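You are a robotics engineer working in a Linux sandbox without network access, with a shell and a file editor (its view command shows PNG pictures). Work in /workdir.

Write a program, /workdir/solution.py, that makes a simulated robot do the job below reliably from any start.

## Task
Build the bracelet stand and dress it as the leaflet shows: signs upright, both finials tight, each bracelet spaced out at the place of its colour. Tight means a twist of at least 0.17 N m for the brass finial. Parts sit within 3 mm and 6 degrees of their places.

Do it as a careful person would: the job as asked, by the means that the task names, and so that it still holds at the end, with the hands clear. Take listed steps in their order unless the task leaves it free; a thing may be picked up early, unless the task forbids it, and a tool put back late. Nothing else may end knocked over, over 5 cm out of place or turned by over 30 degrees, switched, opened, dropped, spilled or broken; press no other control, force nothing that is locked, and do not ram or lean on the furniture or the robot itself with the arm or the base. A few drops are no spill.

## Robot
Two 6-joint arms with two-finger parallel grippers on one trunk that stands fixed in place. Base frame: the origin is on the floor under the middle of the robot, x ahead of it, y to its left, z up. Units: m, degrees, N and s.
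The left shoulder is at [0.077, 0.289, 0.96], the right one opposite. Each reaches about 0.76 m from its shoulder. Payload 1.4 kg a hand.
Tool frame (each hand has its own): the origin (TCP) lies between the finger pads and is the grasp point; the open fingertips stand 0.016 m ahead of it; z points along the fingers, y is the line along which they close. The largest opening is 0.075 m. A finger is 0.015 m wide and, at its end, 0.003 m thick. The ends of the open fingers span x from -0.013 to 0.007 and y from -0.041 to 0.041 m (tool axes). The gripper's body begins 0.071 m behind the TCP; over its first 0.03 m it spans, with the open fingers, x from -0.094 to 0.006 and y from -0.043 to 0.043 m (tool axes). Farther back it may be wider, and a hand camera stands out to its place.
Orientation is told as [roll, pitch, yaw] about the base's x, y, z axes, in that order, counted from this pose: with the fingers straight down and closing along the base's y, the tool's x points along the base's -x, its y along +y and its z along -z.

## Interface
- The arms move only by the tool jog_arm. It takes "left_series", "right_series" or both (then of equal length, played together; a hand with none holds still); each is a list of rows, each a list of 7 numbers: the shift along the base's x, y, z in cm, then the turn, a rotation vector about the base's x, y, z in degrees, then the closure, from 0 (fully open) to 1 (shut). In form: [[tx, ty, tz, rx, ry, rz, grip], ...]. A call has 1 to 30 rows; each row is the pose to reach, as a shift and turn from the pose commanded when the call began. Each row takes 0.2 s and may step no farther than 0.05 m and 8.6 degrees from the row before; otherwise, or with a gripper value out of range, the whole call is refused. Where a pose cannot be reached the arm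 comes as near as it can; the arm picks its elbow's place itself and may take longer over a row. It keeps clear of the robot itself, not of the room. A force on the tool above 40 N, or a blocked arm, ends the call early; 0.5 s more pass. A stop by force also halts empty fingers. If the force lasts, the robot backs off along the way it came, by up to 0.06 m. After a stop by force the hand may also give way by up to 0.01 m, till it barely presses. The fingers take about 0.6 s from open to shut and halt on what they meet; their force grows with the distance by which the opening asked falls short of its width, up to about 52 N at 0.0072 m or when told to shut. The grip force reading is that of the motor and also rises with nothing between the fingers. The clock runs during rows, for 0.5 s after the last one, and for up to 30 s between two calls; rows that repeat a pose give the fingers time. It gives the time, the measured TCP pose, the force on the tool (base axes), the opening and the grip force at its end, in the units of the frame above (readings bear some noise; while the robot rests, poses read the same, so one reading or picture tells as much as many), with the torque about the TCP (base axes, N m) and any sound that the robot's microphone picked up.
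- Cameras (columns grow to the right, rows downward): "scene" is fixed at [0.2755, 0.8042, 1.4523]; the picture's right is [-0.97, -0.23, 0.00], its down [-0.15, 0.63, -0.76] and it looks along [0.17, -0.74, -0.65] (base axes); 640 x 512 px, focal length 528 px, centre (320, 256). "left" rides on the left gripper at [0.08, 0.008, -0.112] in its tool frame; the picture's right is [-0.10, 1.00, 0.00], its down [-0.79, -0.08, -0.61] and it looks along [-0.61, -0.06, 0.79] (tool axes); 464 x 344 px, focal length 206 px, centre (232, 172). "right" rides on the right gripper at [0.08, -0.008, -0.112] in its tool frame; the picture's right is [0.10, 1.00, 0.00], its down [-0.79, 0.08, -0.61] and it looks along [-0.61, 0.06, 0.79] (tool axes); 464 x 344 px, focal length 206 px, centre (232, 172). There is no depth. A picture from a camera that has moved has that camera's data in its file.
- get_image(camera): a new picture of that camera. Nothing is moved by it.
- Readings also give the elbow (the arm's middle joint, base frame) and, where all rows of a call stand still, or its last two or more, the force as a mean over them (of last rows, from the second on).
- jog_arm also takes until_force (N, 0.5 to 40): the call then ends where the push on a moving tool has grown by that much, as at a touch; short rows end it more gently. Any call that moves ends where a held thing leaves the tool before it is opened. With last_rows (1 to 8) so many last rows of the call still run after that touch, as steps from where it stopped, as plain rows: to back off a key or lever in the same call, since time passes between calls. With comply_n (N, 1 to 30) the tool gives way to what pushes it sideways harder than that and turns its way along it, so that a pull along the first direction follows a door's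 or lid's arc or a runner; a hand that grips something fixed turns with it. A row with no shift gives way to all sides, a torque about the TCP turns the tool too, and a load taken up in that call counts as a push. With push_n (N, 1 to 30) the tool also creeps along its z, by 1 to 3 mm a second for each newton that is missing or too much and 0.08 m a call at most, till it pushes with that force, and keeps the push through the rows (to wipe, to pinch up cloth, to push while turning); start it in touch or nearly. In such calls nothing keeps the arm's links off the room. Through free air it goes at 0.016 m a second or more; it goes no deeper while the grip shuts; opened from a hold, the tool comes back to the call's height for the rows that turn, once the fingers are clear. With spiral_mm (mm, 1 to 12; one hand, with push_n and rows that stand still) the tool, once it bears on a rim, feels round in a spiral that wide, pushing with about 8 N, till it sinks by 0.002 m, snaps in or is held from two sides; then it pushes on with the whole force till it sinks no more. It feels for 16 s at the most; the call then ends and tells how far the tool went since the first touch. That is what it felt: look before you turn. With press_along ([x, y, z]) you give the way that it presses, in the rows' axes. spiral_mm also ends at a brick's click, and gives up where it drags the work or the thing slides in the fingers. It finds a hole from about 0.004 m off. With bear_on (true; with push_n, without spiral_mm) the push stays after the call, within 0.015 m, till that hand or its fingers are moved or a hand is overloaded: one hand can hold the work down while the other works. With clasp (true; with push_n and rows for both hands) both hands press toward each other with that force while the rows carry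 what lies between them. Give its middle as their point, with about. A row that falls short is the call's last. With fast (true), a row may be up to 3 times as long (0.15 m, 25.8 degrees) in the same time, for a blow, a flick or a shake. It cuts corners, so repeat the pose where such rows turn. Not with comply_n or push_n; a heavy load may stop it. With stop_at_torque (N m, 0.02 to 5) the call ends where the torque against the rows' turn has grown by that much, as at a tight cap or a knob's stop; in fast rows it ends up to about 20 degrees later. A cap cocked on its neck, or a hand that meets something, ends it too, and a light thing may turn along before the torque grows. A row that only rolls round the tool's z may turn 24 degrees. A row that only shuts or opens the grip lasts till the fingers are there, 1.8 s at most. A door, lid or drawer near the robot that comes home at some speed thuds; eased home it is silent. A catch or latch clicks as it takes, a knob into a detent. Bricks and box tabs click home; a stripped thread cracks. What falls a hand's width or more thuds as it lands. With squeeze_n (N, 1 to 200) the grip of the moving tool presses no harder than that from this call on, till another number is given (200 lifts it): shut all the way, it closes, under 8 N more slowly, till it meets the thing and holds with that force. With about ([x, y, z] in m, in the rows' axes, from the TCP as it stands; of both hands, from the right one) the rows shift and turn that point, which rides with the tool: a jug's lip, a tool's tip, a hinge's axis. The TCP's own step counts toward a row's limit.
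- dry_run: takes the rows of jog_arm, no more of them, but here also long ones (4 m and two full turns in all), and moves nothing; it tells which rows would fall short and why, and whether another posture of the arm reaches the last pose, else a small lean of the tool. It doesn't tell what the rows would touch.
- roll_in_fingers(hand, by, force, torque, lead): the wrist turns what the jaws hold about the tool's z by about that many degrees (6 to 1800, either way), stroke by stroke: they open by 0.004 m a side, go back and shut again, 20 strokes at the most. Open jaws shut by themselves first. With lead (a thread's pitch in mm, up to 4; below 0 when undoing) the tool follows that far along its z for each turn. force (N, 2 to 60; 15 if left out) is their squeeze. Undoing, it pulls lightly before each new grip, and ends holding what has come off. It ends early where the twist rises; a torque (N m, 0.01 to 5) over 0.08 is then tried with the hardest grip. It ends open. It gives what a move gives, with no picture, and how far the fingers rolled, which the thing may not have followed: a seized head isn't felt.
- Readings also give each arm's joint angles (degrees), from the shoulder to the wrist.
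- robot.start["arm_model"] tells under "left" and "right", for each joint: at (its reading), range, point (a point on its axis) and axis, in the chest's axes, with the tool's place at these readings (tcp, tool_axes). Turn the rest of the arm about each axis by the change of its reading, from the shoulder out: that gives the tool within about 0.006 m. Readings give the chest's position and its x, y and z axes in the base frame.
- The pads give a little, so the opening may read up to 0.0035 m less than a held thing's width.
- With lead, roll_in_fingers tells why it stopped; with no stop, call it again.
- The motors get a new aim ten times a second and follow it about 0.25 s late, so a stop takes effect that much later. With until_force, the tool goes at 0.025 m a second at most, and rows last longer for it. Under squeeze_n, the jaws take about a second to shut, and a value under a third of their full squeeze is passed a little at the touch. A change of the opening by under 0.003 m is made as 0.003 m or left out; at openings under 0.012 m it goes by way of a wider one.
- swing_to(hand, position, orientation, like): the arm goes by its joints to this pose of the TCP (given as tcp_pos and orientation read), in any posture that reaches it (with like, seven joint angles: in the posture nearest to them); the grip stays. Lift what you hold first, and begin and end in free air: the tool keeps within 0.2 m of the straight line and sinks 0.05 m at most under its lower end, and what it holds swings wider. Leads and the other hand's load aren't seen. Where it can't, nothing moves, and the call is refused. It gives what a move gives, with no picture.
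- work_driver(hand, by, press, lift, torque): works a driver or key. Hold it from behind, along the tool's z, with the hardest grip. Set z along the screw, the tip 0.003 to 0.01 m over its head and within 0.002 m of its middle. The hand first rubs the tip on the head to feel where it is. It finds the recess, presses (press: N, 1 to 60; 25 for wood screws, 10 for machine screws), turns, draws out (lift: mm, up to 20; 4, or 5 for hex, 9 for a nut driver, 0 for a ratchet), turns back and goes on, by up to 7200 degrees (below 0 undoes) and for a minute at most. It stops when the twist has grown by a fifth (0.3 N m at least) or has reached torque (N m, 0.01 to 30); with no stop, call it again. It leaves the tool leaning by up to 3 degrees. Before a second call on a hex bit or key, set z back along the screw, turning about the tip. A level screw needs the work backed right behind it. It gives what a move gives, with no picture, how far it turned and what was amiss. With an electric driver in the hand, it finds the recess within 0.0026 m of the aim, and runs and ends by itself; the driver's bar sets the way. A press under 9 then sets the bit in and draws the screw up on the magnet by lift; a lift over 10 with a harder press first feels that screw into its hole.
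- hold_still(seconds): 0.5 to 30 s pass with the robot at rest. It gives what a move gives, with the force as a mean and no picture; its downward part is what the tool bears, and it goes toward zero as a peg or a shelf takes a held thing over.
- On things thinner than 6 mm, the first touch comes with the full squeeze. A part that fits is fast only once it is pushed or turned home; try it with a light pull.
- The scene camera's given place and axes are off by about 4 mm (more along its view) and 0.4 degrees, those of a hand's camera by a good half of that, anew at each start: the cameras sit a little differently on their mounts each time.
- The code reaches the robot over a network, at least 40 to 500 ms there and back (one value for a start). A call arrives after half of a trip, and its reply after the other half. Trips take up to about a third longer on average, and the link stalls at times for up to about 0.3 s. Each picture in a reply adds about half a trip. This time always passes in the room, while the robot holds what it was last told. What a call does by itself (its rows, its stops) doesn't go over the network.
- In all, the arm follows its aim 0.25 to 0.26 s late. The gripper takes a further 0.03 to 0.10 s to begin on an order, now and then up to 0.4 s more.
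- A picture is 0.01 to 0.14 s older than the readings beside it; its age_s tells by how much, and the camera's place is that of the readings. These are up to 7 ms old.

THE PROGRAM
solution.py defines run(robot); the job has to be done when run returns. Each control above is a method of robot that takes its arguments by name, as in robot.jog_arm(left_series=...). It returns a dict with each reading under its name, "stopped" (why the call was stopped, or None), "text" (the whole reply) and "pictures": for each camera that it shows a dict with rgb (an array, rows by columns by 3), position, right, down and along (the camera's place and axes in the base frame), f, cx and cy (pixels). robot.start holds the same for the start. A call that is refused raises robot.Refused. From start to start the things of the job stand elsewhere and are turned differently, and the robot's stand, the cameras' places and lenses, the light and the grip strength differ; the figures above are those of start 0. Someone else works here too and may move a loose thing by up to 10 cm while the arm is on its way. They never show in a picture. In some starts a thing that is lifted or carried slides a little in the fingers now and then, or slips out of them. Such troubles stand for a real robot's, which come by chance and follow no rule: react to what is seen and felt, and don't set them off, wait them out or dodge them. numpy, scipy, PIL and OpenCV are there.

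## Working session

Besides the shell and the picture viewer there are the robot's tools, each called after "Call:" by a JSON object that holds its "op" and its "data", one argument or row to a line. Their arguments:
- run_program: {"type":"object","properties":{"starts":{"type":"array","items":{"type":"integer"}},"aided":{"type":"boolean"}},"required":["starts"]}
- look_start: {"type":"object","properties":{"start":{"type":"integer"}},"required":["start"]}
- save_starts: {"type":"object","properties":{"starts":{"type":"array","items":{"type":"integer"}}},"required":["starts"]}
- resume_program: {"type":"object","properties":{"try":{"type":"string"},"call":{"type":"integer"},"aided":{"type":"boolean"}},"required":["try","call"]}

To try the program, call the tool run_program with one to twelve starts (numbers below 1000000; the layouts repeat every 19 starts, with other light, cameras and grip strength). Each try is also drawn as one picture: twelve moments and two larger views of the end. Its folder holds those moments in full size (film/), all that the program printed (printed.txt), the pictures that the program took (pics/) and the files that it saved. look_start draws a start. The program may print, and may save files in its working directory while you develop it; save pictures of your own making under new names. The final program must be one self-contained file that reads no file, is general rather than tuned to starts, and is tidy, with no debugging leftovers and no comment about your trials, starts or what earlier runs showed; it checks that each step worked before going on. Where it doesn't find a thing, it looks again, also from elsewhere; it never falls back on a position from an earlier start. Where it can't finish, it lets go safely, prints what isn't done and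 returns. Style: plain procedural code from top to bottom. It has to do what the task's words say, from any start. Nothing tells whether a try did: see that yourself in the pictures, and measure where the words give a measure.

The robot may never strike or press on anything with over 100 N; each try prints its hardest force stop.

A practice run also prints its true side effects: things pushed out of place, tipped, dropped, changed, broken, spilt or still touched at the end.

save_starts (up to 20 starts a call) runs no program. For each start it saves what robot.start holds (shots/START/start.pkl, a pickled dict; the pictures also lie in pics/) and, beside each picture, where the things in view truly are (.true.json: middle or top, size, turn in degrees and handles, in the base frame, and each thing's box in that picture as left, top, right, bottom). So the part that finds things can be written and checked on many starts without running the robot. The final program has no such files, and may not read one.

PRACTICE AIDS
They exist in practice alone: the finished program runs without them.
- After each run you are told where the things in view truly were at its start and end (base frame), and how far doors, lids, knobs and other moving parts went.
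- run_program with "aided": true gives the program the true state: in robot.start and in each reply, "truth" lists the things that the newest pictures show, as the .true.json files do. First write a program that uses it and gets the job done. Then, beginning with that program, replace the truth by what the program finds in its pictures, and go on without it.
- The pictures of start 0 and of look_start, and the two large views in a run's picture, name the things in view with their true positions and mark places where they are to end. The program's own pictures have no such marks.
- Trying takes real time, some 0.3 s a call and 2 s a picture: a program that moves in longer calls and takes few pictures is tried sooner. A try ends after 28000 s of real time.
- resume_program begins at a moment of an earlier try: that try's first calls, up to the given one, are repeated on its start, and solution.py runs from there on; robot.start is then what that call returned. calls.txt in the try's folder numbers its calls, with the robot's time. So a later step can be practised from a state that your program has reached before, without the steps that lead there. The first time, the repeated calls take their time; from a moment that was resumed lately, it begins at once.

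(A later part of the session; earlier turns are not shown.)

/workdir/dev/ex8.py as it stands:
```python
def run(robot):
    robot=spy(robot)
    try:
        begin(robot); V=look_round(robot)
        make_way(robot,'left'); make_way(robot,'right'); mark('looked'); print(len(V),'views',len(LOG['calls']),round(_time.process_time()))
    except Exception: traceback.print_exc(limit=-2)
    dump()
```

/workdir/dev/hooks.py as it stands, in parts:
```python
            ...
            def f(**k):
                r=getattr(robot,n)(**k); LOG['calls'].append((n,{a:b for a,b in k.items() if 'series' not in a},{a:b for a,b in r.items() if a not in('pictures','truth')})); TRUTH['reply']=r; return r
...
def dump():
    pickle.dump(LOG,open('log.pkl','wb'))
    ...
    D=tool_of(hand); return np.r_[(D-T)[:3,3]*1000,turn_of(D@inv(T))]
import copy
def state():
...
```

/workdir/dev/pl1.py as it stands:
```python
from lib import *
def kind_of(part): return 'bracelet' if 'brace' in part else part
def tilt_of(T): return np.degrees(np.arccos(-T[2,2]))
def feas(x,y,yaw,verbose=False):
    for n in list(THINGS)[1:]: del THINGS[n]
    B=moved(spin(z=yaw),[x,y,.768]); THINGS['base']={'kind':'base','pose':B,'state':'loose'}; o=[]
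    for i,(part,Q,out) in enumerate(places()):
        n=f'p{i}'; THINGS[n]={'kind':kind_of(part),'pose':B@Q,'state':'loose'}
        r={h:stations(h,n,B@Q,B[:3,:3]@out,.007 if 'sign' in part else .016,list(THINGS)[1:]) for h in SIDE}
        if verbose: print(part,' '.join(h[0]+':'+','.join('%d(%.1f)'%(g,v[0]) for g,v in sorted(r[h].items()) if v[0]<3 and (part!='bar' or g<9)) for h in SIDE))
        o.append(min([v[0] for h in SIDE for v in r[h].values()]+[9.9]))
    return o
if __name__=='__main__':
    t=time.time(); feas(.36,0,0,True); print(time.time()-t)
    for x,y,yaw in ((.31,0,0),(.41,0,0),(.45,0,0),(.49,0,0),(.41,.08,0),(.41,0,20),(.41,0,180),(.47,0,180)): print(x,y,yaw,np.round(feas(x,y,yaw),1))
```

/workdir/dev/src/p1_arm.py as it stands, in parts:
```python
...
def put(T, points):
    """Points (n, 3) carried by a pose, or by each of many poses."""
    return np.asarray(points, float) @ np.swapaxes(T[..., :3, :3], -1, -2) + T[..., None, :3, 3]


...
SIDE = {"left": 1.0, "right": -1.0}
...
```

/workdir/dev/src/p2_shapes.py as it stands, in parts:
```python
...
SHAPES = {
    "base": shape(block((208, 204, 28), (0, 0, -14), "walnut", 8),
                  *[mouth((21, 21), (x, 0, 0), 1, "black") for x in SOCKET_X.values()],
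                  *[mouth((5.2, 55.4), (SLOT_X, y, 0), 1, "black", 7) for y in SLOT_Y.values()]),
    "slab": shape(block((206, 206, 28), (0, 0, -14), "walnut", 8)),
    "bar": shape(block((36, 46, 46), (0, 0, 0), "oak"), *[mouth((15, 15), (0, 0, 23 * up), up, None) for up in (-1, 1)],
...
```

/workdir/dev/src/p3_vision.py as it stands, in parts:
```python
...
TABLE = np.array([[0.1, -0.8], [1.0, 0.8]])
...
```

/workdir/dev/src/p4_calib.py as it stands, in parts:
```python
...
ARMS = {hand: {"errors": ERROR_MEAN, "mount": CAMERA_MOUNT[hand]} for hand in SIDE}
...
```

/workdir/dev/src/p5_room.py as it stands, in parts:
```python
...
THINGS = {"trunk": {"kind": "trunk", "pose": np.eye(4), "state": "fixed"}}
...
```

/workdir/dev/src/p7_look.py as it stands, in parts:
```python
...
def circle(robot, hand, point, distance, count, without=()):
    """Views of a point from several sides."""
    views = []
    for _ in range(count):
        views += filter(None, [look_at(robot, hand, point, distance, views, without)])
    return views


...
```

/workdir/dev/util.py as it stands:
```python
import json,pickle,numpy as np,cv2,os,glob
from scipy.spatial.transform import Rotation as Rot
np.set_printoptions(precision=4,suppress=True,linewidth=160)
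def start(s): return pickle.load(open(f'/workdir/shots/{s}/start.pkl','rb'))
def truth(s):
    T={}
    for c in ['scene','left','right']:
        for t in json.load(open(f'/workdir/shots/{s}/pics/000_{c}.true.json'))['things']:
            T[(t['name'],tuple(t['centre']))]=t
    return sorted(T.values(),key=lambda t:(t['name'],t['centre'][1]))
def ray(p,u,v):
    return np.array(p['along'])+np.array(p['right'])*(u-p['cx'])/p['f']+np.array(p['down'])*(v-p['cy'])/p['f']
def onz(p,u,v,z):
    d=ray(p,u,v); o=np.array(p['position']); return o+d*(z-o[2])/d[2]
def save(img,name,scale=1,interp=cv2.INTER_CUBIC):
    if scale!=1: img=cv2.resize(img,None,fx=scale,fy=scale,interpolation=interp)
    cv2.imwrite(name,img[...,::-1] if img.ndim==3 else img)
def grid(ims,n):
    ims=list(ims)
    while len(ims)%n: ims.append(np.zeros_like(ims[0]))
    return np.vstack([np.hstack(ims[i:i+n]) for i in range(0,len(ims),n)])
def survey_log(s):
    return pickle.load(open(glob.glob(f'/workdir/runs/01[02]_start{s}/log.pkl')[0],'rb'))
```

```bash
cd /workdir/dev; export OMP_NUM_THREADS=1 OPENBLAS_NUM_THREADS=1; cat > pl2.py <<'E'
from pl1 import *
for a in sys.argv[1:]:
    x,y,yaw=map(float,a.split(',')); print(a,np.round(feas(x,y,yaw),1),flush=True)
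E
(python pl2.py .36,0,90 .41,0,90 .45,0,90 .47,.05,-90 .41,.1,-90 .41,0,45 .41,0,135 .45,0,60 .45,.12,0 .32,0,66 .386,.06,75 > /tmp/a1 & python pl2.py .47,-.03,0 .47,-.03,170 .49,.03,180 .51,0,180 .41,.05,-148 .42,.1,176 .4,.12,-166 .45,.12,-88 .48,.06,-76 .44,.1,0 > /tmp/a7; wait); cat /tmp/a1 /tmp/a7
```

```text
.36,0,90 [0.2 0.5 0.5 0.1 0.1 1.4 1.2 0.2 0.2 0.4 0.4 0.2 0.3 0.1 0.3 0.1 0.3 0.1 0.3]
.41,0,90 [0.2 0.5 0.5 0.2 0.1 1.3 1.1 0.2 0.2 0.4 0.4 0.2 0.2 0.2 0.2 0.2 0.2 0.2 0.2]
.45,0,90 [0.2 0.5 0.5 0.2 0.2 1.3 1.1 0.2 0.2 0.4 0.4 0.3 0.2 0.2 0.2 0.2 0.2 0.2 0.2]
.47,.05,-90 [0.2 0.5 0.6 0.3 0.1 1.3 1.1 0.1 0.3 0.3 0.4 0.1 0.2 0.1 0.2 0.2 0.3 0.2 0.3]
.41,.1,-90 [0.1 0.6 0.5 0.2 0.1 1.3 1.1 0.1 0.3 0.3 0.4 0.2 0.1 0.2 0.1 0.3 0.2 0.2 0.2]
.41,0,45 [0.1 0.4 0.5 0.1 0.1 1.3 1.1 0.2 0.2 0.4 0.4 0.2 0.2 0.1 0.2 0.2 0.2 0.2 0.2]
.41,0,135 [0.2 0.5 0.5 0.1 0.1 1.4 1.1 0.1 0.3 0.4 0.4 0.4 0.1 0.4 0.1 0.2 0.3 0.1 0.2]
.45,0,60 [0.1 0.4 0.5 0.1 0.1 1.3 1.1 0.2 0.2 0.4 0.4 0.2 0.2 0.1 0.2 0.2 0.2 0.2 0.2]
.45,.12,0 [0.1 0.5 0.5 0.1 0.1 1.6 1.1 0.2 1.2 0.3 0.4 0.2 0.2 0.2 0.2 0.2 0.2 0.2 0.2]
.32,0,66 [0.2 0.5 0.8 0.1 0.2 1.7 1.  0.2 0.2 0.4 0.4 0.2 9.9 0.1 9.9 0.2 0.3 0.2 0.3]
.386,.06,75 [0.2 0.4 0.5 0.1 0.1 2.  1.1 0.1 0.1 0.4 0.4 0.2 0.2 0.2 0.2 0.2 0.2 0.2 0.2]
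.47,-.03,0 [0.1 0.5 0.5 0.3 0.2 2.  1.1 0.2 1.2 0.4 0.5 0.2 0.2 0.2 0.2 0.2 0.2 0.2 0.2]
.47,-.03,170 [0.3 0.5 0.4 0.2 0.2 1.3 1.  0.3 0.3 0.4 0.4 0.6 0.2 0.4 0.2 0.2 0.2 0.2 0.2]
.49,.03,180 [0.3 0.4 0.5 0.2 0.4 1.3 1.1 0.5 0.4 0.5 0.4 0.4 0.4 0.3 0.4 0.2 0.2 0.2 0.2]
.51,0,180 [0.4 0.5 0.5 0.3 0.5 1.3 1.2 0.7 0.5 0.6 0.4 0.5 0.5 0.5 0.5 0.2 0.2 0.2 0.2]
.41,.05,-148 [0.2 0.4 0.5 0.2 0.1 1.5 1.1 0.1 0.2 0.4 0.4 0.1 0.3 0.1 0.3 0.2 0.3 0.2 0.2]
.42,.1,176 [0.1 0.4 0.4 0.1 0.2 1.3 1.  0.2 0.4 0.3 0.4 0.2 0.3 0.2 0.2 0.3 0.2 0.3 0.2]
.4,.12,-166 [0.1 0.4 0.4 0.2 0.1 1.3 1.1 0.1 0.2 0.3 0.4 0.1 0.2 0.1 0.2 0.3 0.2 0.3 0.2]
.45,.12,-88 [0.1 0.6 0.5 0.2 0.1 1.3 1.1 0.1 0.3 0.3 0.4 0.1 0.2 0.1 0.2 0.2 0.2 0.2 0.2]
.48,.06,-76 [0.1 0.5 0.5 0.2 0.1 1.2 1.1 0.2 0.3 0.3 0.5 0.2 0.2 0.2 0.2 0.2 0.3 0.1 0.3]
.44,.1,0 [0.1 0.5 0.5 0.2 0.1 1.4 1.1 0.2 0.9 0.3 0.4 0.2 0.2 0.2 0.2 0.2 0.2 0.2 0.2]
```

```bash
cd /workdir/dev; cat > build.sh <<'E'
#!/bin/bash
# usage: build.sh [dev main file] [state pickle]  -> solution.py
cd /workdir
if [ -n "$1" ]; then
  echo "import os,sys; PRE=('numpy' in sys.modules,os.environ.get('OPENBLAS_NUM_THREADS'),os.environ.get('OMP_NUM_THREADS')); os.environ['OPENBLAS_NUM_THREADS']=os.environ['OMP_NUM_THREADS']='1'" > solution.py
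  cat dev/src/p*.py dev/hooks.py dev/$1 >> solution.py
else cat dev/src/p*.py > solution.py; fi
python -m py_compile solution.py && wc -l solution.py
E
sed -i "s/print(len(V),'views'/print(PRE,os.path.exists('\/workdir\/dev'),os.path.exists('\/tmp\/w0.pkl'),len(V),'views'/" ex8.py; sed -i "s/^import copy/import copy; cv2.setNumThreads(1)/" hooks.py; ./build.sh ex8.py
```

```text
1426 solution.py
```

Call:
{"op": "run_program", "data": {
  "starts": [2,3,5,6,10,12,13],
  "aided": true
}}

```text
start 2: the program ran to its end; ended at 396 s after 145 calls; force stops 0; side effects: none; picture: runs/017_start2/film.png
truly, at the start (base frame, m): weighted stand base middle [0.457, -0.031, 0.754], turned 83.0 degrees; short oak post middle [0.505, 0.2, 0.809], turned -90.0 degrees; square brass collar middle [0.694, 0.235, 0.744], turned -108.0 degrees; velvet bar middle [0.627, 0.359, 0.763], turned -171.0 degrees; tall oak post middle [0.505, 0.26, 0.852], turned -90.0 degrees; square brass collar middle [0.547, 0.467, 0.744], turned -67.0 degrees; velvet bar middle [0.402, -0.306, 0.763], turned -90.0 degrees; sign plate middle [0.51, -0.245, 0.773], turned -90.0 degrees; sign plate middle [0.55, -0.245, 0.773], turned -90.0 degrees; sign plate middle [0.47, -0.245, 0.773], turned -90.0 degrees; wide laced bracelet middle [0.346, -0.324, 0.772], turned 0.0 degrees; wide laced bracelet middle [0.337, 0.153, 0.75], turned -175.0 degrees; wide laced bracelet middle [0.377, 0.34, 0.778], turned -86.0 degrees; wide laced bracelet middle [0.26, -0.148, 0.75], turned 33.0 degrees; wide laced bracelet middle [0.242, 0.155, 0.75], turned 82.0 degrees; wide laced bracelet middle [0.24, 0.404, 0.75], turned 161.0 degrees
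truly, at the end (base frame, m): weighted stand base middle [0.457, -0.031, 0.754], turned 83.0 degrees; short oak post middle [0.505, 0.2, 0.809], turned -90.0 degrees; square brass collar middle [0.694, 0.235, 0.744], turned -108.0 degrees; velvet bar middle [0.627, 0.359, 0.763], turned -171.0 degrees; tall oak post middle [0.505, 0.26, 0.852], turned -90.0 degrees; square brass collar middle [0.547, 0.467, 0.744], turned -67.0 degrees; velvet bar middle [0.402, -0.306, 0.763], turned -90.0 degrees; sign plate middle [0.51, -0.245, 0.773], turned -90.0 degrees; sign plate middle [0.55, -0.245, 0.773], turned -90.0 degrees; sign plate middle [0.47, -0.245, 0.773], turned -90.0 degrees; wide laced bracelet middle [0.346, -0.324, 0.772], turned 0.0 degrees; wide laced bracelet middle [0.337, 0.153, 0.75], turned -175.0 degrees; wide laced bracelet middle [0.377, 0.34, 0.778], turned -86.0 degrees; wide laced bracelet middle [0.26, -0.148, 0.75], turned 33.0 degrees; wide laced bracelet middle [0.242, 0.155, 0.75], turned 82.0 degrees; wide laced bracelet middle [0.24, 0.404, 0.75], turned 161.0 degrees
(True, '1', '1') True True 62 views 145 81

start 3: the program ran to its end; ended at 432 s after 148 calls; force stops 0; side effects: none; picture: runs/017_start3/film.png
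truly, at the start (base frame, m): weighted stand base middle [0.553, 0.125, 0.754], turned 0.0 degrees; short oak post middle [0.605, 0.35, 0.809], turned -90.0 degrees; square brass collar middle [0.724, 0.613, 0.744], turned 103.0 degrees; velvet bar middle [0.424, 0.28, 0.763], turned 0.0 degrees; tall oak post middle [0.605, 0.41, 0.852], turned -90.0 degrees; square brass collar middle [0.652, 0.275, 0.744], turned 32.0 degrees; velvet bar middle [0.492, -0.127, 0.763], turned -91.0 degrees; sign plate middle [0.61, -0.095, 0.773], turned -90.0 degrees; sign plate middle [0.65, -0.095, 0.773], turned -90.0 degrees; sign plate middle [0.57, -0.095, 0.773], turned -90.0 degrees; wide laced bracelet middle [0.385, -0.174, 0.778], turned -90.0 degrees; wide laced bracelet middle [0.362, 0.362, 0.778], turned -92.0 degrees; wide laced bracelet middle [0.537, 0.439, 0.772], turned 26.0 degrees; wide laced bracelet middle [0.355, 0.064, 0.75], turned 12.0 degrees; wide laced bracelet middle [0.363, 0.409, 0.778], turned -92.0 degrees; wide laced bracelet middle [0.438, 0.598, 0.75], turned 164.0 degrees
truly, at the end (base frame, m): weighted stand base middle [0.553, 0.125, 0.754], turned 0.0 degrees; short oak post middle [0.605, 0.35, 0.809], turned -90.0 degrees; square brass collar middle [0.724, 0.613, 0.744], turned 103.0 degrees; velvet bar middle [0.424, 0.28, 0.763], turned 0.0 degrees; tall oak post middle [0.605, 0.41, 0.852], turned -90.0 degrees; square brass collar middle [0.652, 0.275, 0.744], turned 32.0 degrees; velvet bar middle [0.492, -0.127, 0.763], turned -91.0 degrees; sign plate middle [0.61, -0.095, 0.773], turned -90.0 degrees; sign plate middle [0.65, -0.095, 0.773], turned -90.0 degrees; sign plate middle [0.57, -0.095, 0.773], turned -90.0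 degrees; wide laced bracelet middle [0.385, -0.174, 0.778], turned -90.0 degrees; wide laced bracelet middle [0.537, 0.439, 0.772], turned 26.0 degrees; wide laced bracelet middle [0.363, 0.409, 0.778], turned -92.0 degrees; wide laced bracelet middle [0.438, 0.598, 0.75], turned 164.0 degrees; wide laced bracelet middle [0.385, -0.126, 0.778], turned -90.0 degrees; wide laced bracelet middle [0.385, -0.222, 0.778], turned -90.0 degrees
(True, '1', '1') True True 62 views 148 65

start 5: the program ran to its end; ended at 407 s after 144 calls; force stops 0; side effects: none; picture: runs/017_start5/film.png
truly, at the start (base frame, m): weighted stand base middle [0.41, 0.049, 0.754], turned 122.0 degrees; short oak post middle [0.505, 0.25, 0.809], turned -90.0 degrees; square brass collar middle [0.649, 0.455, 0.744], turned -122.0 degrees; velvet bar middle [0.367, 0.341, 0.763], turned -87.0 degrees; tall oak post middle [0.505, 0.31, 0.852], turned -90.0 degrees; square brass collar middle [0.435, 0.439, 0.744], turned -6.0 degrees; velvet bar middle [0.399, -0.253, 0.763], turned -88.0 degrees; sign plate middle [0.51, -0.195, 0.773], turned -90.0 degrees; sign plate middle [0.55, -0.195, 0.773], turned -90.0 degrees; sign plate middle [0.47, -0.195, 0.773], turned -90.0 degrees; wide laced bracelet middle [0.291, -0.278, 0.778], turned -90.0 degrees; wide laced bracelet middle [0.258, 0.242, 0.778], turned -88.0 degrees; wide laced bracelet middle [0.254, 0.338, 0.778], turned -88.0 degrees; wide laced bracelet middle [0.291, -0.182, 0.778], turned -90.0 degrees; wide laced bracelet middle [0.256, 0.29, 0.778], turned -88.0 degrees; wide laced bracelet middle [0.307, 0.541, 0.75], turned -140.0 degrees
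truly, at the end (base frame, m): weighted stand base middle [0.41, 0.049, 0.754], turned 122.0 degrees; short oak post middle [0.505, 0.25, 0.809], turned -90.0 degrees; square brass collar middle [0.649, 0.455, 0.744], turned -122.0 degrees; velvet bar middle [0.367, 0.341, 0.763], turned -87.0 degrees; tall oak post middle [0.505, 0.31, 0.852], turned -90.0 degrees; square brass collar middle [0.435, 0.439, 0.744], turned -6.0 degrees; velvet bar middle [0.399, -0.253, 0.763], turned -88.0 degrees; sign plate middle [0.51, -0.195, 0.773], turned -90.0 degrees; sign plate middle [0.55, -0.195, 0.773], turned -90.0 degrees; sign plate middle [0.47, -0.195, 0.773], turned -90.0 degrees; wide laced bracelet middle [0.291, -0.278, 0.778], turned -90.0 degrees; wide laced bracelet middle [0.258, 0.242, 0.778], turned -88.0 degrees; wide laced bracelet middle [0.254, 0.338, 0.778], turned -88.0 degrees; wide laced bracelet middle [0.291, -0.182, 0.778], turned -90.0 degrees; wide laced bracelet middle [0.256, 0.29, 0.778], turned -88.0 degrees; wide laced bracelet middle [0.307, 0.541, 0.75], turned -140.0 degrees
(True, '1', '1') True True 62 views 144 63

start 6: the program ran to its end; ended at 412 s after 145 calls; force stops 0; side effects: none; picture: runs/017_start6/film.png
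truly, at the start (base frame, m): weighted stand base middle [0.547, 0.094, 0.754], turned 177.0 degrees; short oak post middle [0.555, 0.3, 0.809], turned -90.0 degrees; square brass collar middle [0.493, 0.637, 0.744], turned -112.0 degrees; velvet bar middle [0.471, 0.376, 0.763], turned 94.0 degrees; tall oak post middle [0.555, 0.36, 0.852], turned -90.0 degrees; square brass collar middle [0.651, 0.461, 0.744], turned 35.0 degrees; velvet bar middle [0.445, -0.198, 0.763], turned -93.0 degrees; sign plate middle [0.56, -0.145, 0.773], turned -90.0 degrees; sign plate middle [0.6, -0.145, 0.773], turned -90.0 degrees; sign plate middle [0.52, -0.145, 0.773], turned -90.0 degrees; wide laced bracelet middle [0.358, -0.207, 0.778], turned -85.0 degrees; wide laced bracelet middle [0.341, 0.193, 0.778], turned -92.0 degrees; wide laced bracelet middle [0.345, 0.289, 0.778], turned -92.0 degrees; wide laced bracelet middle [0.329, 0.04, 0.75], turned -153.0 degrees; wide laced bracelet middle [0.343, 0.241, 0.778], turned -92.0 degrees; wide laced bracelet middle [0.36, 0.464, 0.75], turned -140.0 degrees
truly, at the end (base frame, m): weighted stand base middle [0.547, 0.094, 0.754], turned 177.0 degrees; short oak post middle [0.555, 0.3, 0.809], turned -90.0 degrees; square brass collar middle [0.493, 0.637, 0.744], turned -112.0 degrees; velvet bar middle [0.471, 0.376, 0.763], turned 94.0 degrees; tall oak post middle [0.555, 0.36, 0.852], turned -90.0 degrees; square brass collar middle [0.651, 0.461, 0.744], turned 35.0 degrees; velvet bar middle [0.445, -0.198, 0.763], turned -93.0 degrees; sign plate middle [0.56, -0.145, 0.773], turned -90.0 degrees; sign plate middle [0.6, -0.145, 0.773], turned -90.0 degrees; wide laced bracelet middle [0.358, -0.207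, 0.778], turned -85.0 degrees; wide laced bracelet middle [0.345, 0.289, 0.778], turned -92.0 degrees; wide laced bracelet middle [0.329, 0.04, 0.75], turned -153.0 degrees; wide laced bracelet middle [0.343, 0.241, 0.778], turned -92.0 degrees; wide laced bracelet middle [0.36, 0.464, 0.75], turned -140.0 degrees; wide laced bracelet middle [0.353, -0.159, 0.778], turned -85.0 degrees; wide laced bracelet middle [0.26, -0.27, 0.75], turned -164.0 degrees
(True, '1', '1') True True 62 views 145 65

start 10: the program ran to its end; ended at 433 s after 147 calls; force stops 0; side effects: none; picture: runs/017_start10/film.png
truly, at the start (base frame, m): weighted stand base middle [0.475, -0.05, 0.754], turned -90.0 degrees; short oak post middle [0.555, 0.15, 0.809], turned -90.0 degrees; square brass collar middle [0.472, 0.117, 0.744], turned -2.0 degrees; velvet bar middle [0.649, 0.014, 0.763], turned 81.0 degrees; tall oak post middle [0.555, 0.21, 0.852], turned -90.0 degrees; square brass collar middle [0.443, 0.45, 0.744], turned -141.0 degrees; velvet bar middle [0.455, -0.321, 0.763], turned -97.0 degrees; sign plate middle [0.56, -0.295, 0.773], turned -90.0 degrees; sign plate middle [0.6, -0.295, 0.773], turned -90.0 degrees; sign plate middle [0.52, -0.295, 0.773], turned -90.0 degrees; wide laced bracelet middle [0.347, -0.405, 0.778], turned -84.0 degrees; wide laced bracelet middle [0.305, 0.091, 0.75], turned 88.0 degrees; wide laced bracelet middle [0.429, 0.305, 0.75], turned -20.0 degrees; wide laced bracelet middle [0.305, -0.187, 0.75], turned -149.0 degrees; wide laced bracelet middle [0.474, 0.201, 0.772], turned -149.0 degrees; wide laced bracelet middle [0.311, 0.331, 0.778], turned -90.0 degrees
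truly, at the end (base frame, m): weighted stand base middle [0.475, -0.05, 0.754], turned -90.0 degrees; short oak post middle [0.555, 0.15, 0.809], turned -90.0 degrees; square brass collar middle [0.472, 0.117, 0.744], turned -2.0 degrees; velvet bar middle [0.649, 0.014, 0.763], turned 81.0 degrees; tall oak post middle [0.555, 0.21, 0.852], turned -90.0 degrees; square brass collar middle [0.443, 0.45, 0.744], turned -141.0 degrees; velvet bar middle [0.455, -0.321, 0.763], turned -97.0 degrees; sign plate middle [0.56, -0.295, 0.773], turned -90.0 degrees; sign plate middle [0.6, -0.295, 0.773], turned -90.0 degrees; sign plate middle [0.52, -0.295, 0.773], turned -90.0 degrees; wide laced bracelet middle [0.347, -0.405, 0.778], turned -84.0 degrees; wide laced bracelet middle [0.305, 0.091, 0.75], turned 88.0 degrees; wide laced bracelet middle [0.429, 0.305, 0.75], turned -20.0 degrees; wide laced bracelet middle [0.305, -0.187, 0.75], turned -149.0 degrees; wide laced bracelet middle [0.474, 0.201, 0.772], turned -149.0 degrees; wide laced bracelet middle [0.311, 0.331, 0.778], turned -90.0 degrees
(True, '1', '1') True True 62 views 147 63

start 12: the program ran to its end; ended at 428 s after 146 calls; force stops 0; side effects: none; picture: runs/017_start12/film.png
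truly, at the start (base frame, m): weighted stand base middle [0.446, 0.121, 0.754], turned -178.0 degrees; short oak post middle [0.605, 0.3, 0.809], turned -90.0 degrees; square brass collar middle [0.756, 0.316, 0.744], turned 127.0 degrees; velvet bar middle [0.553, 0.404, 0.763], turned -92.0 degrees; tall oak post middle [0.605, 0.36, 0.852], turned -90.0 degrees; square brass collar middle [0.63, 0.508, 0.744], turned -39.0 degrees; velvet bar middle [0.483, -0.177, 0.763], turned -93.0 degrees; sign plate middle [0.61, -0.145, 0.773], turned -90.0 degrees; sign plate middle [0.65, -0.145, 0.773], turned -90.0 degrees; sign plate middle [0.57, -0.145, 0.773], turned -90.0 degrees; wide laced bracelet middle [0.387, -0.228, 0.778], turned -96.0 degrees; wide laced bracelet middle [0.357, 0.321, 0.772], turned 176.0 degrees; wide laced bracelet middle [0.44, 0.426, 0.778], turned -84.0 degrees; wide laced bracelet middle [0.325, -0.049, 0.75], turned -89.0 degrees; wide laced bracelet middle [0.445, 0.378, 0.778], turned -84.0 degrees; wide laced bracelet middle [0.383, 0.568, 0.75], turned -82.0 degrees
truly, at the end (base frame, m): weighted stand base middle [0.446, 0.121, 0.754], turned -178.0 degrees; short oak post middle [0.605, 0.3, 0.809], turned -90.0 degrees; square brass collar middle [0.756, 0.316, 0.744], turned 127.0 degrees; velvet bar middle [0.553, 0.404, 0.763], turned -92.0 degrees; tall oak post middle [0.605, 0.36, 0.852], turned -90.0 degrees; square brass collar middle [0.63, 0.508, 0.744], turned -39.0 degrees; velvet bar middle [0.483, -0.177, 0.763], turned -93.0 degrees; sign plate middle [0.61, -0.145, 0.773], turned -90.0 degrees; sign plate middle [0.65, -0.145, 0.773], turned -90.0 degrees; sign plate middle [0.57, -0.145, 0.773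], turned -90.0 degrees; wide laced bracelet middle [0.387, -0.228, 0.778], turned -96.0 degrees; wide laced bracelet middle [0.357, 0.321, 0.772], turned 176.0 degrees; wide laced bracelet middle [0.44, 0.426, 0.778], turned -84.0 degrees; wide laced bracelet middle [0.325, -0.049, 0.75], turned -89.0 degrees; wide laced bracelet middle [0.445, 0.378, 0.778], turned -84.0 degrees; wide laced bracelet middle [0.383, 0.568, 0.75], turned -82.0 degrees
(True, '1', '1') True True 62 views 146 63

start 13: the program ran to its end; ended at 371 s after 141 calls; force stops 0; side effects: none; picture: runs/017_start13/film.png
truly, at the start (base frame, m): weighted stand base middle [0.398, 0.117, 0.754], turned 104.0 degrees; short oak post middle [0.555, 0.3, 0.809], turned -90.0 degrees; square brass collar middle [0.725, 0.489, 0.744], turned -170.0 degrees; velvet bar middle [0.643, 0.275, 0.763], turned -97.0 degrees; tall oak post middle [0.555, 0.36, 0.852], turned -90.0 degrees; square brass collar middle [0.482, 0.308, 0.744], turned 173.0 degrees; velvet bar middle [0.444, -0.348, 0.763], turned -73.0 degrees; sign plate middle [0.56, -0.145, 0.773], turned -90.0 degrees; sign plate middle [0.6, -0.145, 0.773], turned -90.0 degrees; sign plate middle [0.52, -0.145, 0.773], turned -90.0 degrees; wide laced bracelet middle [0.326, -0.207, 0.778], turned -92.0 degrees; wide laced bracelet middle [0.41, 0.319, 0.75], turned -15.0 degrees; wide laced bracelet middle [0.458, 0.42, 0.75], turned 91.0 degrees; wide laced bracelet middle [0.441, -0.107, 0.75], turned 97.0 degrees; wide laced bracelet middle [0.263, 0.407, 0.75], turned -179.0 degrees; wide laced bracelet middle [0.31, 0.581, 0.75], turned 10.0 degrees
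truly, at the end (base frame, m): weighted stand base middle [0.398, 0.117, 0.754], turned 104.0 degrees; short oak post middle [0.555, 0.3, 0.809], turned -90.0 degrees; square brass collar middle [0.725, 0.489, 0.744], turned -170.0 degrees; velvet bar middle [0.643, 0.275, 0.763], turned -97.0 degrees; tall oak post middle [0.555, 0.36, 0.852], turned -90.0 degrees; square brass collar middle [0.482, 0.308, 0.744], turned 173.0 degrees; velvet bar middle [0.444, -0.348, 0.763], turned -73.0 degrees; sign plate middle [0.56, -0.145, 0.773], turned -90.0 degrees; sign plate middle [0.6, -0.145, 0.773], turned -90.0 degrees; sign plate middle [0.52, -0.145, 0.773], turned -90.0 degrees; wide laced bracelet middle [0.326, -0.207, 0.778], turned -92.0 degrees; wide laced bracelet middle [0.41, 0.319, 0.75], turned -15.0 degrees; wide laced bracelet middle [0.458, 0.42, 0.75], turned 91.0 degrees; wide laced bracelet middle [0.441, -0.107, 0.75], turned 97.0 degrees; wide laced bracelet middle [0.328, -0.159, 0.778], turned -92.0 degrees; wide laced bracelet middle [0.333, -0.38, 0.75], turned -162.0 degrees
(True, '1', '1') True True 61 views 141 59
```

Call:
{"op": "run_program", "data": {
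  "starts": [1,11,14,15,16,17,18],
  "aided": true
}}

```text
start 1: the program ran to its end; ended at 424 s after 143 calls; force stops 0; side effects: none; picture: runs/018_start1/film.png
truly, at the start (base frame, m): weighted stand base middle [0.469, -0.025, 0.754], turned 80.0 degrees; short oak post middle [0.505, 0.2, 0.809], turned -90.0 degrees; square brass collar middle [0.582, 0.15, 0.744], turned 129.0 degrees; velvet bar middle [0.401, 0.306, 0.763], turned -90.0 degrees; tall oak post middle [0.505, 0.26, 0.852], turned -90.0 degrees; square brass collar middle [0.563, 0.307, 0.744], turned 179.0 degrees; velvet bar middle [0.39, -0.308, 0.763], turned -90.0 degrees; sign plate middle [0.51, -0.245, 0.773], turned -90.0 degrees; sign plate middle [0.55, -0.245, 0.773], turned -90.0 degrees; sign plate middle [0.47, -0.245, 0.773], turned -90.0 degrees; wide laced bracelet middle [0.276, -0.363, 0.778], turned -103.0 degrees; wide laced bracelet middle [0.251, 0.143, 0.75], turned 166.0 degrees; wide laced bracelet middle [0.297, 0.334, 0.778], turned -87.0 degrees; wide laced bracelet middle [0.285, -0.052, 0.75], turned -156.0 degrees; wide laced bracelet middle [0.299, 0.286, 0.778], turned -87.0 degrees; wide laced bracelet middle [0.264, 0.472, 0.75], turned 96.0 degrees
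truly, at the end (base frame, m): weighted stand base middle [0.469, -0.025, 0.754], turned 80.0 degrees; short oak post middle [0.505, 0.2, 0.809], turned -90.0 degrees; square brass collar middle [0.582, 0.15, 0.744], turned 129.0 degrees; velvet bar middle [0.401, 0.306, 0.763], turned -90.0 degrees; tall oak post middle [0.505, 0.26, 0.852], turned -90.0 degrees; square brass collar middle [0.563, 0.307, 0.744], turned 179.0 degrees; velvet bar middle [0.39, -0.308, 0.763], turned -90.0 degrees; sign plate middle [0.51, -0.245, 0.773], turned -90.0 degrees; sign plate middle [0.55, -0.245, 0.773], turned -90.0 degrees; sign plate middle [0.47, -0.245, 0.773], turned -90.0 degrees; wide laced bracelet middle [0.276, -0.363, 0.778], turned -103.0 degrees; wide laced bracelet middle [0.251, 0.143, 0.75], turned 166.0 degrees; wide laced bracelet middle [0.297, 0.334, 0.778], turned -87.0 degrees; wide laced bracelet middle [0.285, -0.052, 0.75], turned -156.0 degrees; wide laced bracelet middle [0.299, 0.286, 0.778], turned -87.0 degrees; wide laced bracelet middle [0.264, 0.472, 0.75], turned 96.0 degrees
(True, '1', '1') True True 62 views 143 78

start 11: the program ran to its end; ended at 455 s after 144 calls; force stops 0; side effects: none; picture: runs/018_start11/film.png
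truly, at the start (base frame, m): weighted stand base middle [0.418, 0.103, 0.754], turned 86.0 degrees; short oak post middle [0.555, 0.3, 0.809], turned -90.0 degrees; square brass collar middle [0.464, 0.305, 0.744], turned -80.0 degrees; velvet bar middle [0.574, 0.528, 0.763], turned 79.0 degrees; tall oak post middle [0.555, 0.36, 0.852], turned -90.0 degrees; square brass collar middle [0.691, 0.242, 0.744], turned -92.0 degrees; velvet bar middle [0.457, -0.215, 0.763], turned -91.0 degrees; sign plate middle [0.56, -0.145, 0.773], turned -90.0 degrees; sign plate middle [0.6, -0.145, 0.773], turned -90.0 degrees; sign plate middle [0.52, -0.145, 0.773], turned -90.0 degrees; wide laced bracelet middle [0.261, -0.267, 0.75], turned -180.0 degrees; wide laced bracelet middle [0.347, 0.264, 0.778], turned -75.0 degrees; wide laced bracelet middle [0.273, 0.53, 0.772], turned 178.0 degrees; wide laced bracelet middle [0.347, -0.064, 0.75], turned -157.0 degrees; wide laced bracelet middle [0.335, 0.311, 0.778], turned -75.0 degrees; wide laced bracelet middle [0.417, 0.6, 0.75], turned -12.0 degrees
truly, at the end (base frame, m): weighted stand base middle [0.418, 0.103, 0.754], turned 86.0 degrees; short oak post middle [0.555, 0.3, 0.809], turned -90.0 degrees; square brass collar middle [0.464, 0.305, 0.744], turned -80.0 degrees; velvet bar middle [0.574, 0.528, 0.763], turned 79.0 degrees; tall oak post middle [0.555, 0.36, 0.852], turned -90.0 degrees; square brass collar middle [0.691, 0.242, 0.744], turned -92.0 degrees; velvet bar middle [0.457, -0.215, 0.763], turned -91.0 degrees; sign plate middle [0.56, -0.145, 0.773], turned -90.0 degrees; sign plate middle [0.6, -0.145, 0.773], turned -90.0 degrees; sign plate middle [0.52, -0.145, 0.773], turned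 -90.0 degrees; wide laced bracelet middle [0.261, -0.267, 0.75], turned -180.0 degrees; wide laced bracelet middle [0.347, 0.264, 0.778], turned -75.0 degrees; wide laced bracelet middle [0.273, 0.53, 0.772], turned 178.0 degrees; wide laced bracelet middle [0.347, -0.064, 0.75], turned -157.0 degrees; wide laced bracelet middle [0.335, 0.311, 0.778], turned -75.0 degrees; wide laced bracelet middle [0.417, 0.6, 0.75], turned -12.0 degrees
(True, '1', '1') True True 62 views 144 64

start 14: the program ran to its end; ended at 383 s after 142 calls; force stops 0; side effects: none; picture: runs/018_start14/film.png
truly, at the start (base frame, m): weighted stand base middle [0.462, -0.028, 0.754], turned -93.0 degrees; short oak post middle [0.505, 0.2, 0.809], turned -90.0 degrees; square brass collar middle [0.527, 0.123, 0.744], turned 81.0 degrees; velvet bar middle [0.414, 0.377, 0.763], turned -92.0 degrees; tall oak post middle [0.505, 0.26, 0.852], turned -90.0 degrees; square brass collar middle [0.617, 0.362, 0.744], turned 33.0 degrees; velvet bar middle [0.382, -0.334, 0.763], turned -91.0 degrees; sign plate middle [0.51, -0.245, 0.773], turned -90.0 degrees; sign plate middle [0.55, -0.245, 0.773], turned -90.0 degrees; sign plate middle [0.47, -0.245, 0.773], turned -90.0 degrees; wide laced bracelet middle [0.285, -0.324, 0.778], turned -90.0 degrees; wide laced bracelet middle [0.259, 0.051, 0.75], turned 97.0 degrees; wide laced bracelet middle [0.298, 0.337, 0.778], turned -88.0 degrees; wide laced bracelet middle [0.251, -0.077, 0.75], turned 101.0 degrees; wide laced bracelet middle [0.417, 0.146, 0.75], turned 131.0 degrees; wide laced bracelet middle [0.297, 0.385, 0.778], turned -88.0 degrees
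truly, at the end (base frame, m): weighted stand base middle [0.462, -0.028, 0.754], turned -93.0 degrees; short oak post middle [0.505, 0.2, 0.809], turned -90.0 degrees; square brass collar middle [0.527, 0.123, 0.744], turned 81.0 degrees; velvet bar middle [0.414, 0.377, 0.763], turned -92.0 degrees; tall oak post middle [0.505, 0.26, 0.852], turned -90.0 degrees; square brass collar middle [0.617, 0.362, 0.744], turned 33.0 degrees; velvet bar middle [0.382, -0.334, 0.763], turned -91.0 degrees; sign plate middle [0.51, -0.245, 0.773], turned -90.0 degrees; sign plate middle [0.55, -0.245, 0.773], turned -90.0 degrees; sign plate middle [0.47, -0.245, 0.773], turned -90.0 degrees; wide laced bracelet middle [0.298, 0.337, 0.778], turned -88.0 degrees; wide laced bracelet middle [0.297, 0.385, 0.778], turned -88.0 degrees; wide laced bracelet middle [0.285, -0.372, 0.778], turned -90.0 degrees; brass finial middle [0.508, -0.381, 0.751], turned 136.0 degrees; brass finial middle [0.311, -0.514, 0.751], turned 78.0 degrees; bangle tray middle [0.299, 0.313, 0.748], turned -88.0 degrees
(True, '1', '1') True True 62 views 142 80

start 15: the program ran to its end; ended at 426 s after 146 calls; force stops 0; side effects: none; picture: runs/018_start15/film.png
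truly, at the start (base frame, m): weighted stand base middle [0.379, 0.055, 0.754], turned 83.0 degrees; short oak post middle [0.505, 0.25, 0.809], turned -90.0 degrees; square brass collar middle [0.595, 0.199, 0.744], turned 131.0 degrees; velvet bar middle [0.4, 0.379, 0.763], turned -83.0 degrees; tall oak post middle [0.505, 0.31, 0.852], turned -90.0 degrees; square brass collar middle [0.631, 0.423, 0.744], turned -110.0 degrees; velvet bar middle [0.413, -0.214, 0.763], turned -95.0 degrees; sign plate middle [0.51, -0.195, 0.773], turned -90.0 degrees; sign plate middle [0.55, -0.195, 0.773], turned -90.0 degrees; sign plate middle [0.47, -0.195, 0.773], turned -90.0 degrees; wide laced bracelet middle [0.285, -0.29, 0.778], turned -76.0 degrees; wide laced bracelet middle [0.209, 0.176, 0.75], turned -179.0 degrees; wide laced bracelet middle [0.285, 0.374, 0.778], turned -90.0 degrees; wide laced bracelet middle [0.322, -0.117, 0.75], turned 130.0 degrees; wide laced bracelet middle [0.285, 0.326, 0.778], turned -90.0 degrees; wide laced bracelet middle [0.286, 0.512, 0.75], turned 148.0 degrees
truly, at the end (base frame, m): weighted stand base middle [0.379, 0.055, 0.754], turned 83.0 degrees; short oak post middle [0.505, 0.25, 0.809], turned -90.0 degrees; square brass collar middle [0.595, 0.199, 0.744], turned 131.0 degrees; velvet bar middle [0.4, 0.379, 0.763], turned -83.0 degrees; tall oak post middle [0.505, 0.31, 0.852], turned -90.0 degrees; square brass collar middle [0.631, 0.423, 0.744], turned -110.0 degrees; velvet bar middle [0.413, -0.214, 0.763], turned -95.0 degrees; sign plate middle [0.51, -0.195, 0.773], turned -90.0 degrees; sign plate middle [0.55, -0.195, 0.773], turned -90.0 degrees; sign plate middle [0.47, -0.195, 0.773],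 turned -90.0 degrees; wide laced bracelet middle [0.285, -0.29, 0.778], turned -76.0 degrees; wide laced bracelet middle [0.285, 0.374, 0.778], turned -90.0 degrees; wide laced bracelet middle [0.322, -0.117, 0.75], turned 130.0 degrees; wide laced bracelet middle [0.285, 0.326, 0.778], turned -90.0 degrees; wide laced bracelet middle [0.286, 0.512, 0.75], turned 148.0 degrees; wide laced bracelet middle [0.297, -0.336, 0.778], turned -76.0 degrees
(True, '1', '1') True True 62 views 146 64

start 16: the program ran to its end; ended at 410 s after 149 calls; force stops 0; side effects: none; picture: runs/018_start16/film.png
truly, at the start (base frame, m): weighted stand base middle [0.444, 0.105, 0.754], turned -91.0 degrees; short oak post middle [0.555, 0.3, 0.809], turned -90.0 degrees; square brass collar middle [0.425, 0.263, 0.744], turned -108.0 degrees; velvet bar middle [0.631, 0.044, 0.763], turned 91.0 degrees; tall oak post middle [0.555, 0.36, 0.852], turned -90.0 degrees; square brass collar middle [0.676, 0.394, 0.744], turned -43.0 degrees; velvet bar middle [0.599, -0.37, 0.763], turned -86.0 degrees; sign plate middle [0.56, -0.145, 0.773], turned -90.0 degrees; sign plate middle [0.6, -0.145, 0.773], turned -90.0 degrees; sign plate middle [0.52, -0.145, 0.773], turned -90.0 degrees; wide laced bracelet middle [0.287, -0.144, 0.75], turned 91.0 degrees; wide laced bracelet middle [0.3, 0.286, 0.778], turned -99.0 degrees; wide laced bracelet middle [0.466, 0.392, 0.75], turned 112.0 degrees; wide laced bracelet middle [0.284, 0.003, 0.75], turned -81.0 degrees; wide laced bracelet middle [0.307, 0.334, 0.778], turned -99.0 degrees; wide laced bracelet middle [0.389, 0.547, 0.75], turned 70.0 degrees
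truly, at the end (base frame, m): weighted stand base middle [0.444, 0.105, 0.754], turned -91.0 degrees; short oak post middle [0.555, 0.3, 0.809], turned -90.0 degrees; square brass collar middle [0.425, 0.263, 0.744], turned -108.0 degrees; velvet bar middle [0.631, 0.044, 0.763], turned 91.0 degrees; tall oak post middle [0.555, 0.36, 0.852], turned -90.0 degrees; square brass collar middle [0.676, 0.394, 0.744], turned -43.0 degrees; velvet bar middle [0.599, -0.37, 0.763], turned -86.0 degrees; sign plate middle [0.6, -0.145, 0.773], turned -90.0 degrees; wide laced bracelet middle [0.287, -0.144, 0.75], turned 91.0 degrees; wide laced bracelet middle [0.3, 0.286, 0.778], turned -99.0 degrees; wide laced bracelet middle [0.466, 0.392, 0.75], turned 112.0 degrees; wide laced bracelet middle [0.307, 0.334, 0.778], turned -99.0 degrees; wide laced bracelet middle [0.389, 0.547, 0.75], turned 70.0 degrees; wide laced bracelet middle [0.388, -0.183, 0.778], turned -82.0 degrees; wide laced bracelet middle [0.401, -0.278, 0.778], turned -82.0 degrees; brass finial middle [0.526, -0.282, 0.751], turned -43.0 degrees
(True, '1', '1') True True 62 views 149 65

start 17: the program ran to its end; ended at 391 s after 144 calls; force stops 0; side effects: none; picture: runs/018_start17/film.png
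truly, at the start (base frame, m): weighted stand base middle [0.477, 0.057, 0.754], turned -166.0 degrees; short oak post middle [0.605, 0.25, 0.809], turned -90.0 degrees; square brass collar middle [0.67, 0.04, 0.744], turned -85.0 degrees; velvet bar middle [0.484, 0.409, 0.763], turned 89.0 degrees; tall oak post middle [0.605, 0.31, 0.852], turned -90.0 degrees; square brass collar middle [0.552, 0.323, 0.744], turned -20.0 degrees; velvet bar middle [0.51, -0.279, 0.763], turned -84.0 degrees; sign plate middle [0.61, -0.195, 0.773], turned -90.0 degrees; sign plate middle [0.65, -0.195, 0.773], turned -90.0 degrees; sign plate middle [0.57, -0.195, 0.773], turned -90.0 degrees; wide laced bracelet middle [0.387, -0.266, 0.778], turned -81.0 degrees; wide laced bracelet middle [0.371, 0.234, 0.778], turned -100.0 degrees; wide laced bracelet middle [0.387, 0.329, 0.778], turned -100.0 degrees; wide laced bracelet middle [0.373, -0.171, 0.778], turned -81.0 degrees; wide laced bracelet middle [0.379, 0.282, 0.778], turned -100.0 degrees; wide laced bracelet middle [0.384, 0.48, 0.75], turned 22.0 degrees
truly, at the end (base frame, m): weighted stand base middle [0.477, 0.057, 0.754], turned -166.0 degrees; short oak post middle [0.605, 0.25, 0.809], turned -90.0 degrees; square brass collar middle [0.67, 0.04, 0.744], turned -85.0 degrees; velvet bar middle [0.484, 0.409, 0.763], turned 89.0 degrees; tall oak post middle [0.605, 0.31, 0.852], turned -90.0 degrees; square brass collar middle [0.552, 0.323, 0.744], turned -20.0 degrees; velvet bar middle [0.51, -0.279, 0.763], turned -84.0 degrees; sign plate middle [0.61, -0.195, 0.773], turned -90.0 degrees; sign plate middle [0.65, -0.195, 0.773], turned -90.0 degrees; sign plate middle [0.57, -0.195, 0.773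], turned -90.0 degrees; wide laced bracelet middle [0.387, -0.266, 0.778], turned -81.0 degrees; wide laced bracelet middle [0.371, 0.234, 0.778], turned -100.0 degrees; wide laced bracelet middle [0.373, -0.171, 0.778], turned -81.0 degrees; wide laced bracelet middle [0.38, -0.218, 0.778], turned -81.0 degrees; wide laced bracelet middle [0.391, -0.397, 0.75], turned 107.0 degrees; brass finial middle [0.62, -0.348, 0.751], turned -178.0 degrees
(True, '1', '1') True True 61 views 144 59

start 18: the program ran to its end; ended at 440 s after 144 calls; force stops 0; side effects: none; picture: runs/018_start18/film.png
truly, at the start (base frame, m): weighted stand base middle [0.386, 0.06, 0.754], turned -15.0 degrees; short oak post middle [0.555, 0.25, 0.809], turned -90.0 degrees; square brass collar middle [0.698, 0.395, 0.744], turned -1.0 degrees; velvet bar middle [0.463, 0.364, 0.763], turned -92.0 degrees; tall oak post middle [0.555, 0.31, 0.852], turned -90.0 degrees; square brass collar middle [0.663, 0.233, 0.744], turned -162.0 degrees; velvet bar middle [0.423, -0.312, 0.763], turned 95.0 degrees; sign plate middle [0.56, -0.195, 0.773], turned -90.0 degrees; sign plate middle [0.6, -0.195, 0.773], turned -90.0 degrees; sign plate middle [0.52, -0.195, 0.773], turned -90.0 degrees; wide laced bracelet middle [0.314, -0.321, 0.778], turned -101.0 degrees; wide laced bracelet middle [0.363, 0.236, 0.772], turned 170.0 degrees; wide laced bracelet middle [0.338, 0.347, 0.778], turned -102.0 degrees; wide laced bracelet middle [0.353, -0.121, 0.75], turned 31.0 degrees; wide laced bracelet middle [0.328, 0.3, 0.778], turned -102.0 degrees; wide laced bracelet middle [0.382, 0.55, 0.75], turned 95.0 degrees
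truly, at the end (base frame, m): weighted stand base middle [0.386, 0.06, 0.754], turned -15.0 degrees; short oak post middle [0.555, 0.25, 0.809], turned -90.0 degrees; square brass collar middle [0.698, 0.395, 0.744], turned -1.0 degrees; velvet bar middle [0.463, 0.364, 0.763], turned -92.0 degrees; tall oak post middle [0.555, 0.31, 0.852], turned -90.0 degrees; square brass collar middle [0.663, 0.233, 0.744], turned -162.0 degrees; velvet bar middle [0.423, -0.312, 0.763], turned 95.0 degrees; sign plate middle [0.56, -0.195, 0.773], turned -90.0 degrees; sign plate middle [0.6, -0.195, 0.773], turned -90.0 degrees; sign plate middle [0.52, -0.195, 0.773], turned -90.0 degrees; wide laced bracelet middle [0.314, -0.321, 0.778], turned -101.0 degrees; wide laced bracelet middle [0.338, 0.347, 0.778], turned -102.0 degrees; wide laced bracelet middle [0.353, -0.121, 0.75], turned 31.0 degrees; wide laced bracelet middle [0.328, 0.3, 0.778], turned -102.0 degrees; wide laced bracelet middle [0.382, 0.55, 0.75], turned 95.0 degrees; wide laced bracelet middle [0.323, -0.274, 0.778], turned -101.0 degrees
(True, '1', '1') True True 62 views 144 63
```

```bash
cd /workdir/dev; export OMP_NUM_THREADS=1 OPENBLAS_NUM_THREADS=1
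cat > mkworlds.py <<'E'
from lib import *
W={}
for n in (16,17,18):
    for d in sorted(glob.glob(f'/workdir/runs/{n:03d}_start*/log.pkl')):
        s=int(d.split('start')[1].split('/')[0]); L=pickle.load(open(d,'rb'))
        if L['marks']: W[s]=(n,L['marks'][0][1],L['marks'][0][2])
W[9]=(*W[9][:2],{**W[9][2],'things':pickle.load(open('/tmp/w9.pkl','rb'))[0]})
for s in (0,4,7,8): W[s]=(*W[s][:2],{**W[s][2],'things':pickle.load(open(f'/tmp/w{s}.pkl','rb'))[0]})
for s in W: W[s][2]['things'].pop('unknown',0)
pickle.dump(W,open('worlds.pkl','wb')); print({s:W[s][:2] for s in sorted(W)})
E
python mkworlds.py; cat >> lib.py <<'E'
import copy
def world(s):
    st=copy.deepcopy(pickle.load(open('/workdir/dev/worlds.pkl','rb'))[s][2]); THINGS.clear(); THINGS.update(st['things']); TABLE[:]=st['table']
    for h in SIDE: ARMS[h].clear(); ARMS[h].update(st['arms'][h])
COL={'teal':(0,150,150),'blue':(0,0,255),'purple':(150,0,200),'red':(255,0,0),'orange':(255,140,0),'yellow':(220,200,0),'green':(0,180,0),'white':(150,150,150)}
def draw(k=330,label=''):
    im=np.full((int(.8*k),int(1.4*k),3),255,np.uint8); f=lambda p:(int((.7-p[1])*k),int((.9-p[0])*k))
    cv2.rectangle(im,f(TABLE[0]),f(TABLE[1]),(200,200,200))
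    for n,t in THINGS.items():
        for p in put(t['pose'],SHAPES[t['kind']]['edges'][:,:3]): cv2.circle(im,f(p),0,COL.get(n.split()[0],(0,0,0)),-1)
    cv2.putText(im,label,(3,14),0,.5,(0,0,0)); return im
E
python - <<'E'
from lib import *
ims=[]
for s in range(19):
    try: world(s); ims.append(draw(270,str(s)))
    except KeyError: pass
save(grid(ims,4),'/tmp/o.png')
E
```

```text
{0: (16, 142), 1: (18, 143), 2: (17, 145), 3: (17, 148), 4: (16, 145), 5: (17, 144), 6: (17, 145), 7: (16, 207), 8: (16, 144), 9: (16, 188), 10: (17, 147), 11: (18, 144), 12: (17, 146), 13: (17, 141), 14: (18, 142), 15: (18, 146), 16: (18, 149), 17: (18, 144), 18: (18, 144)}
```

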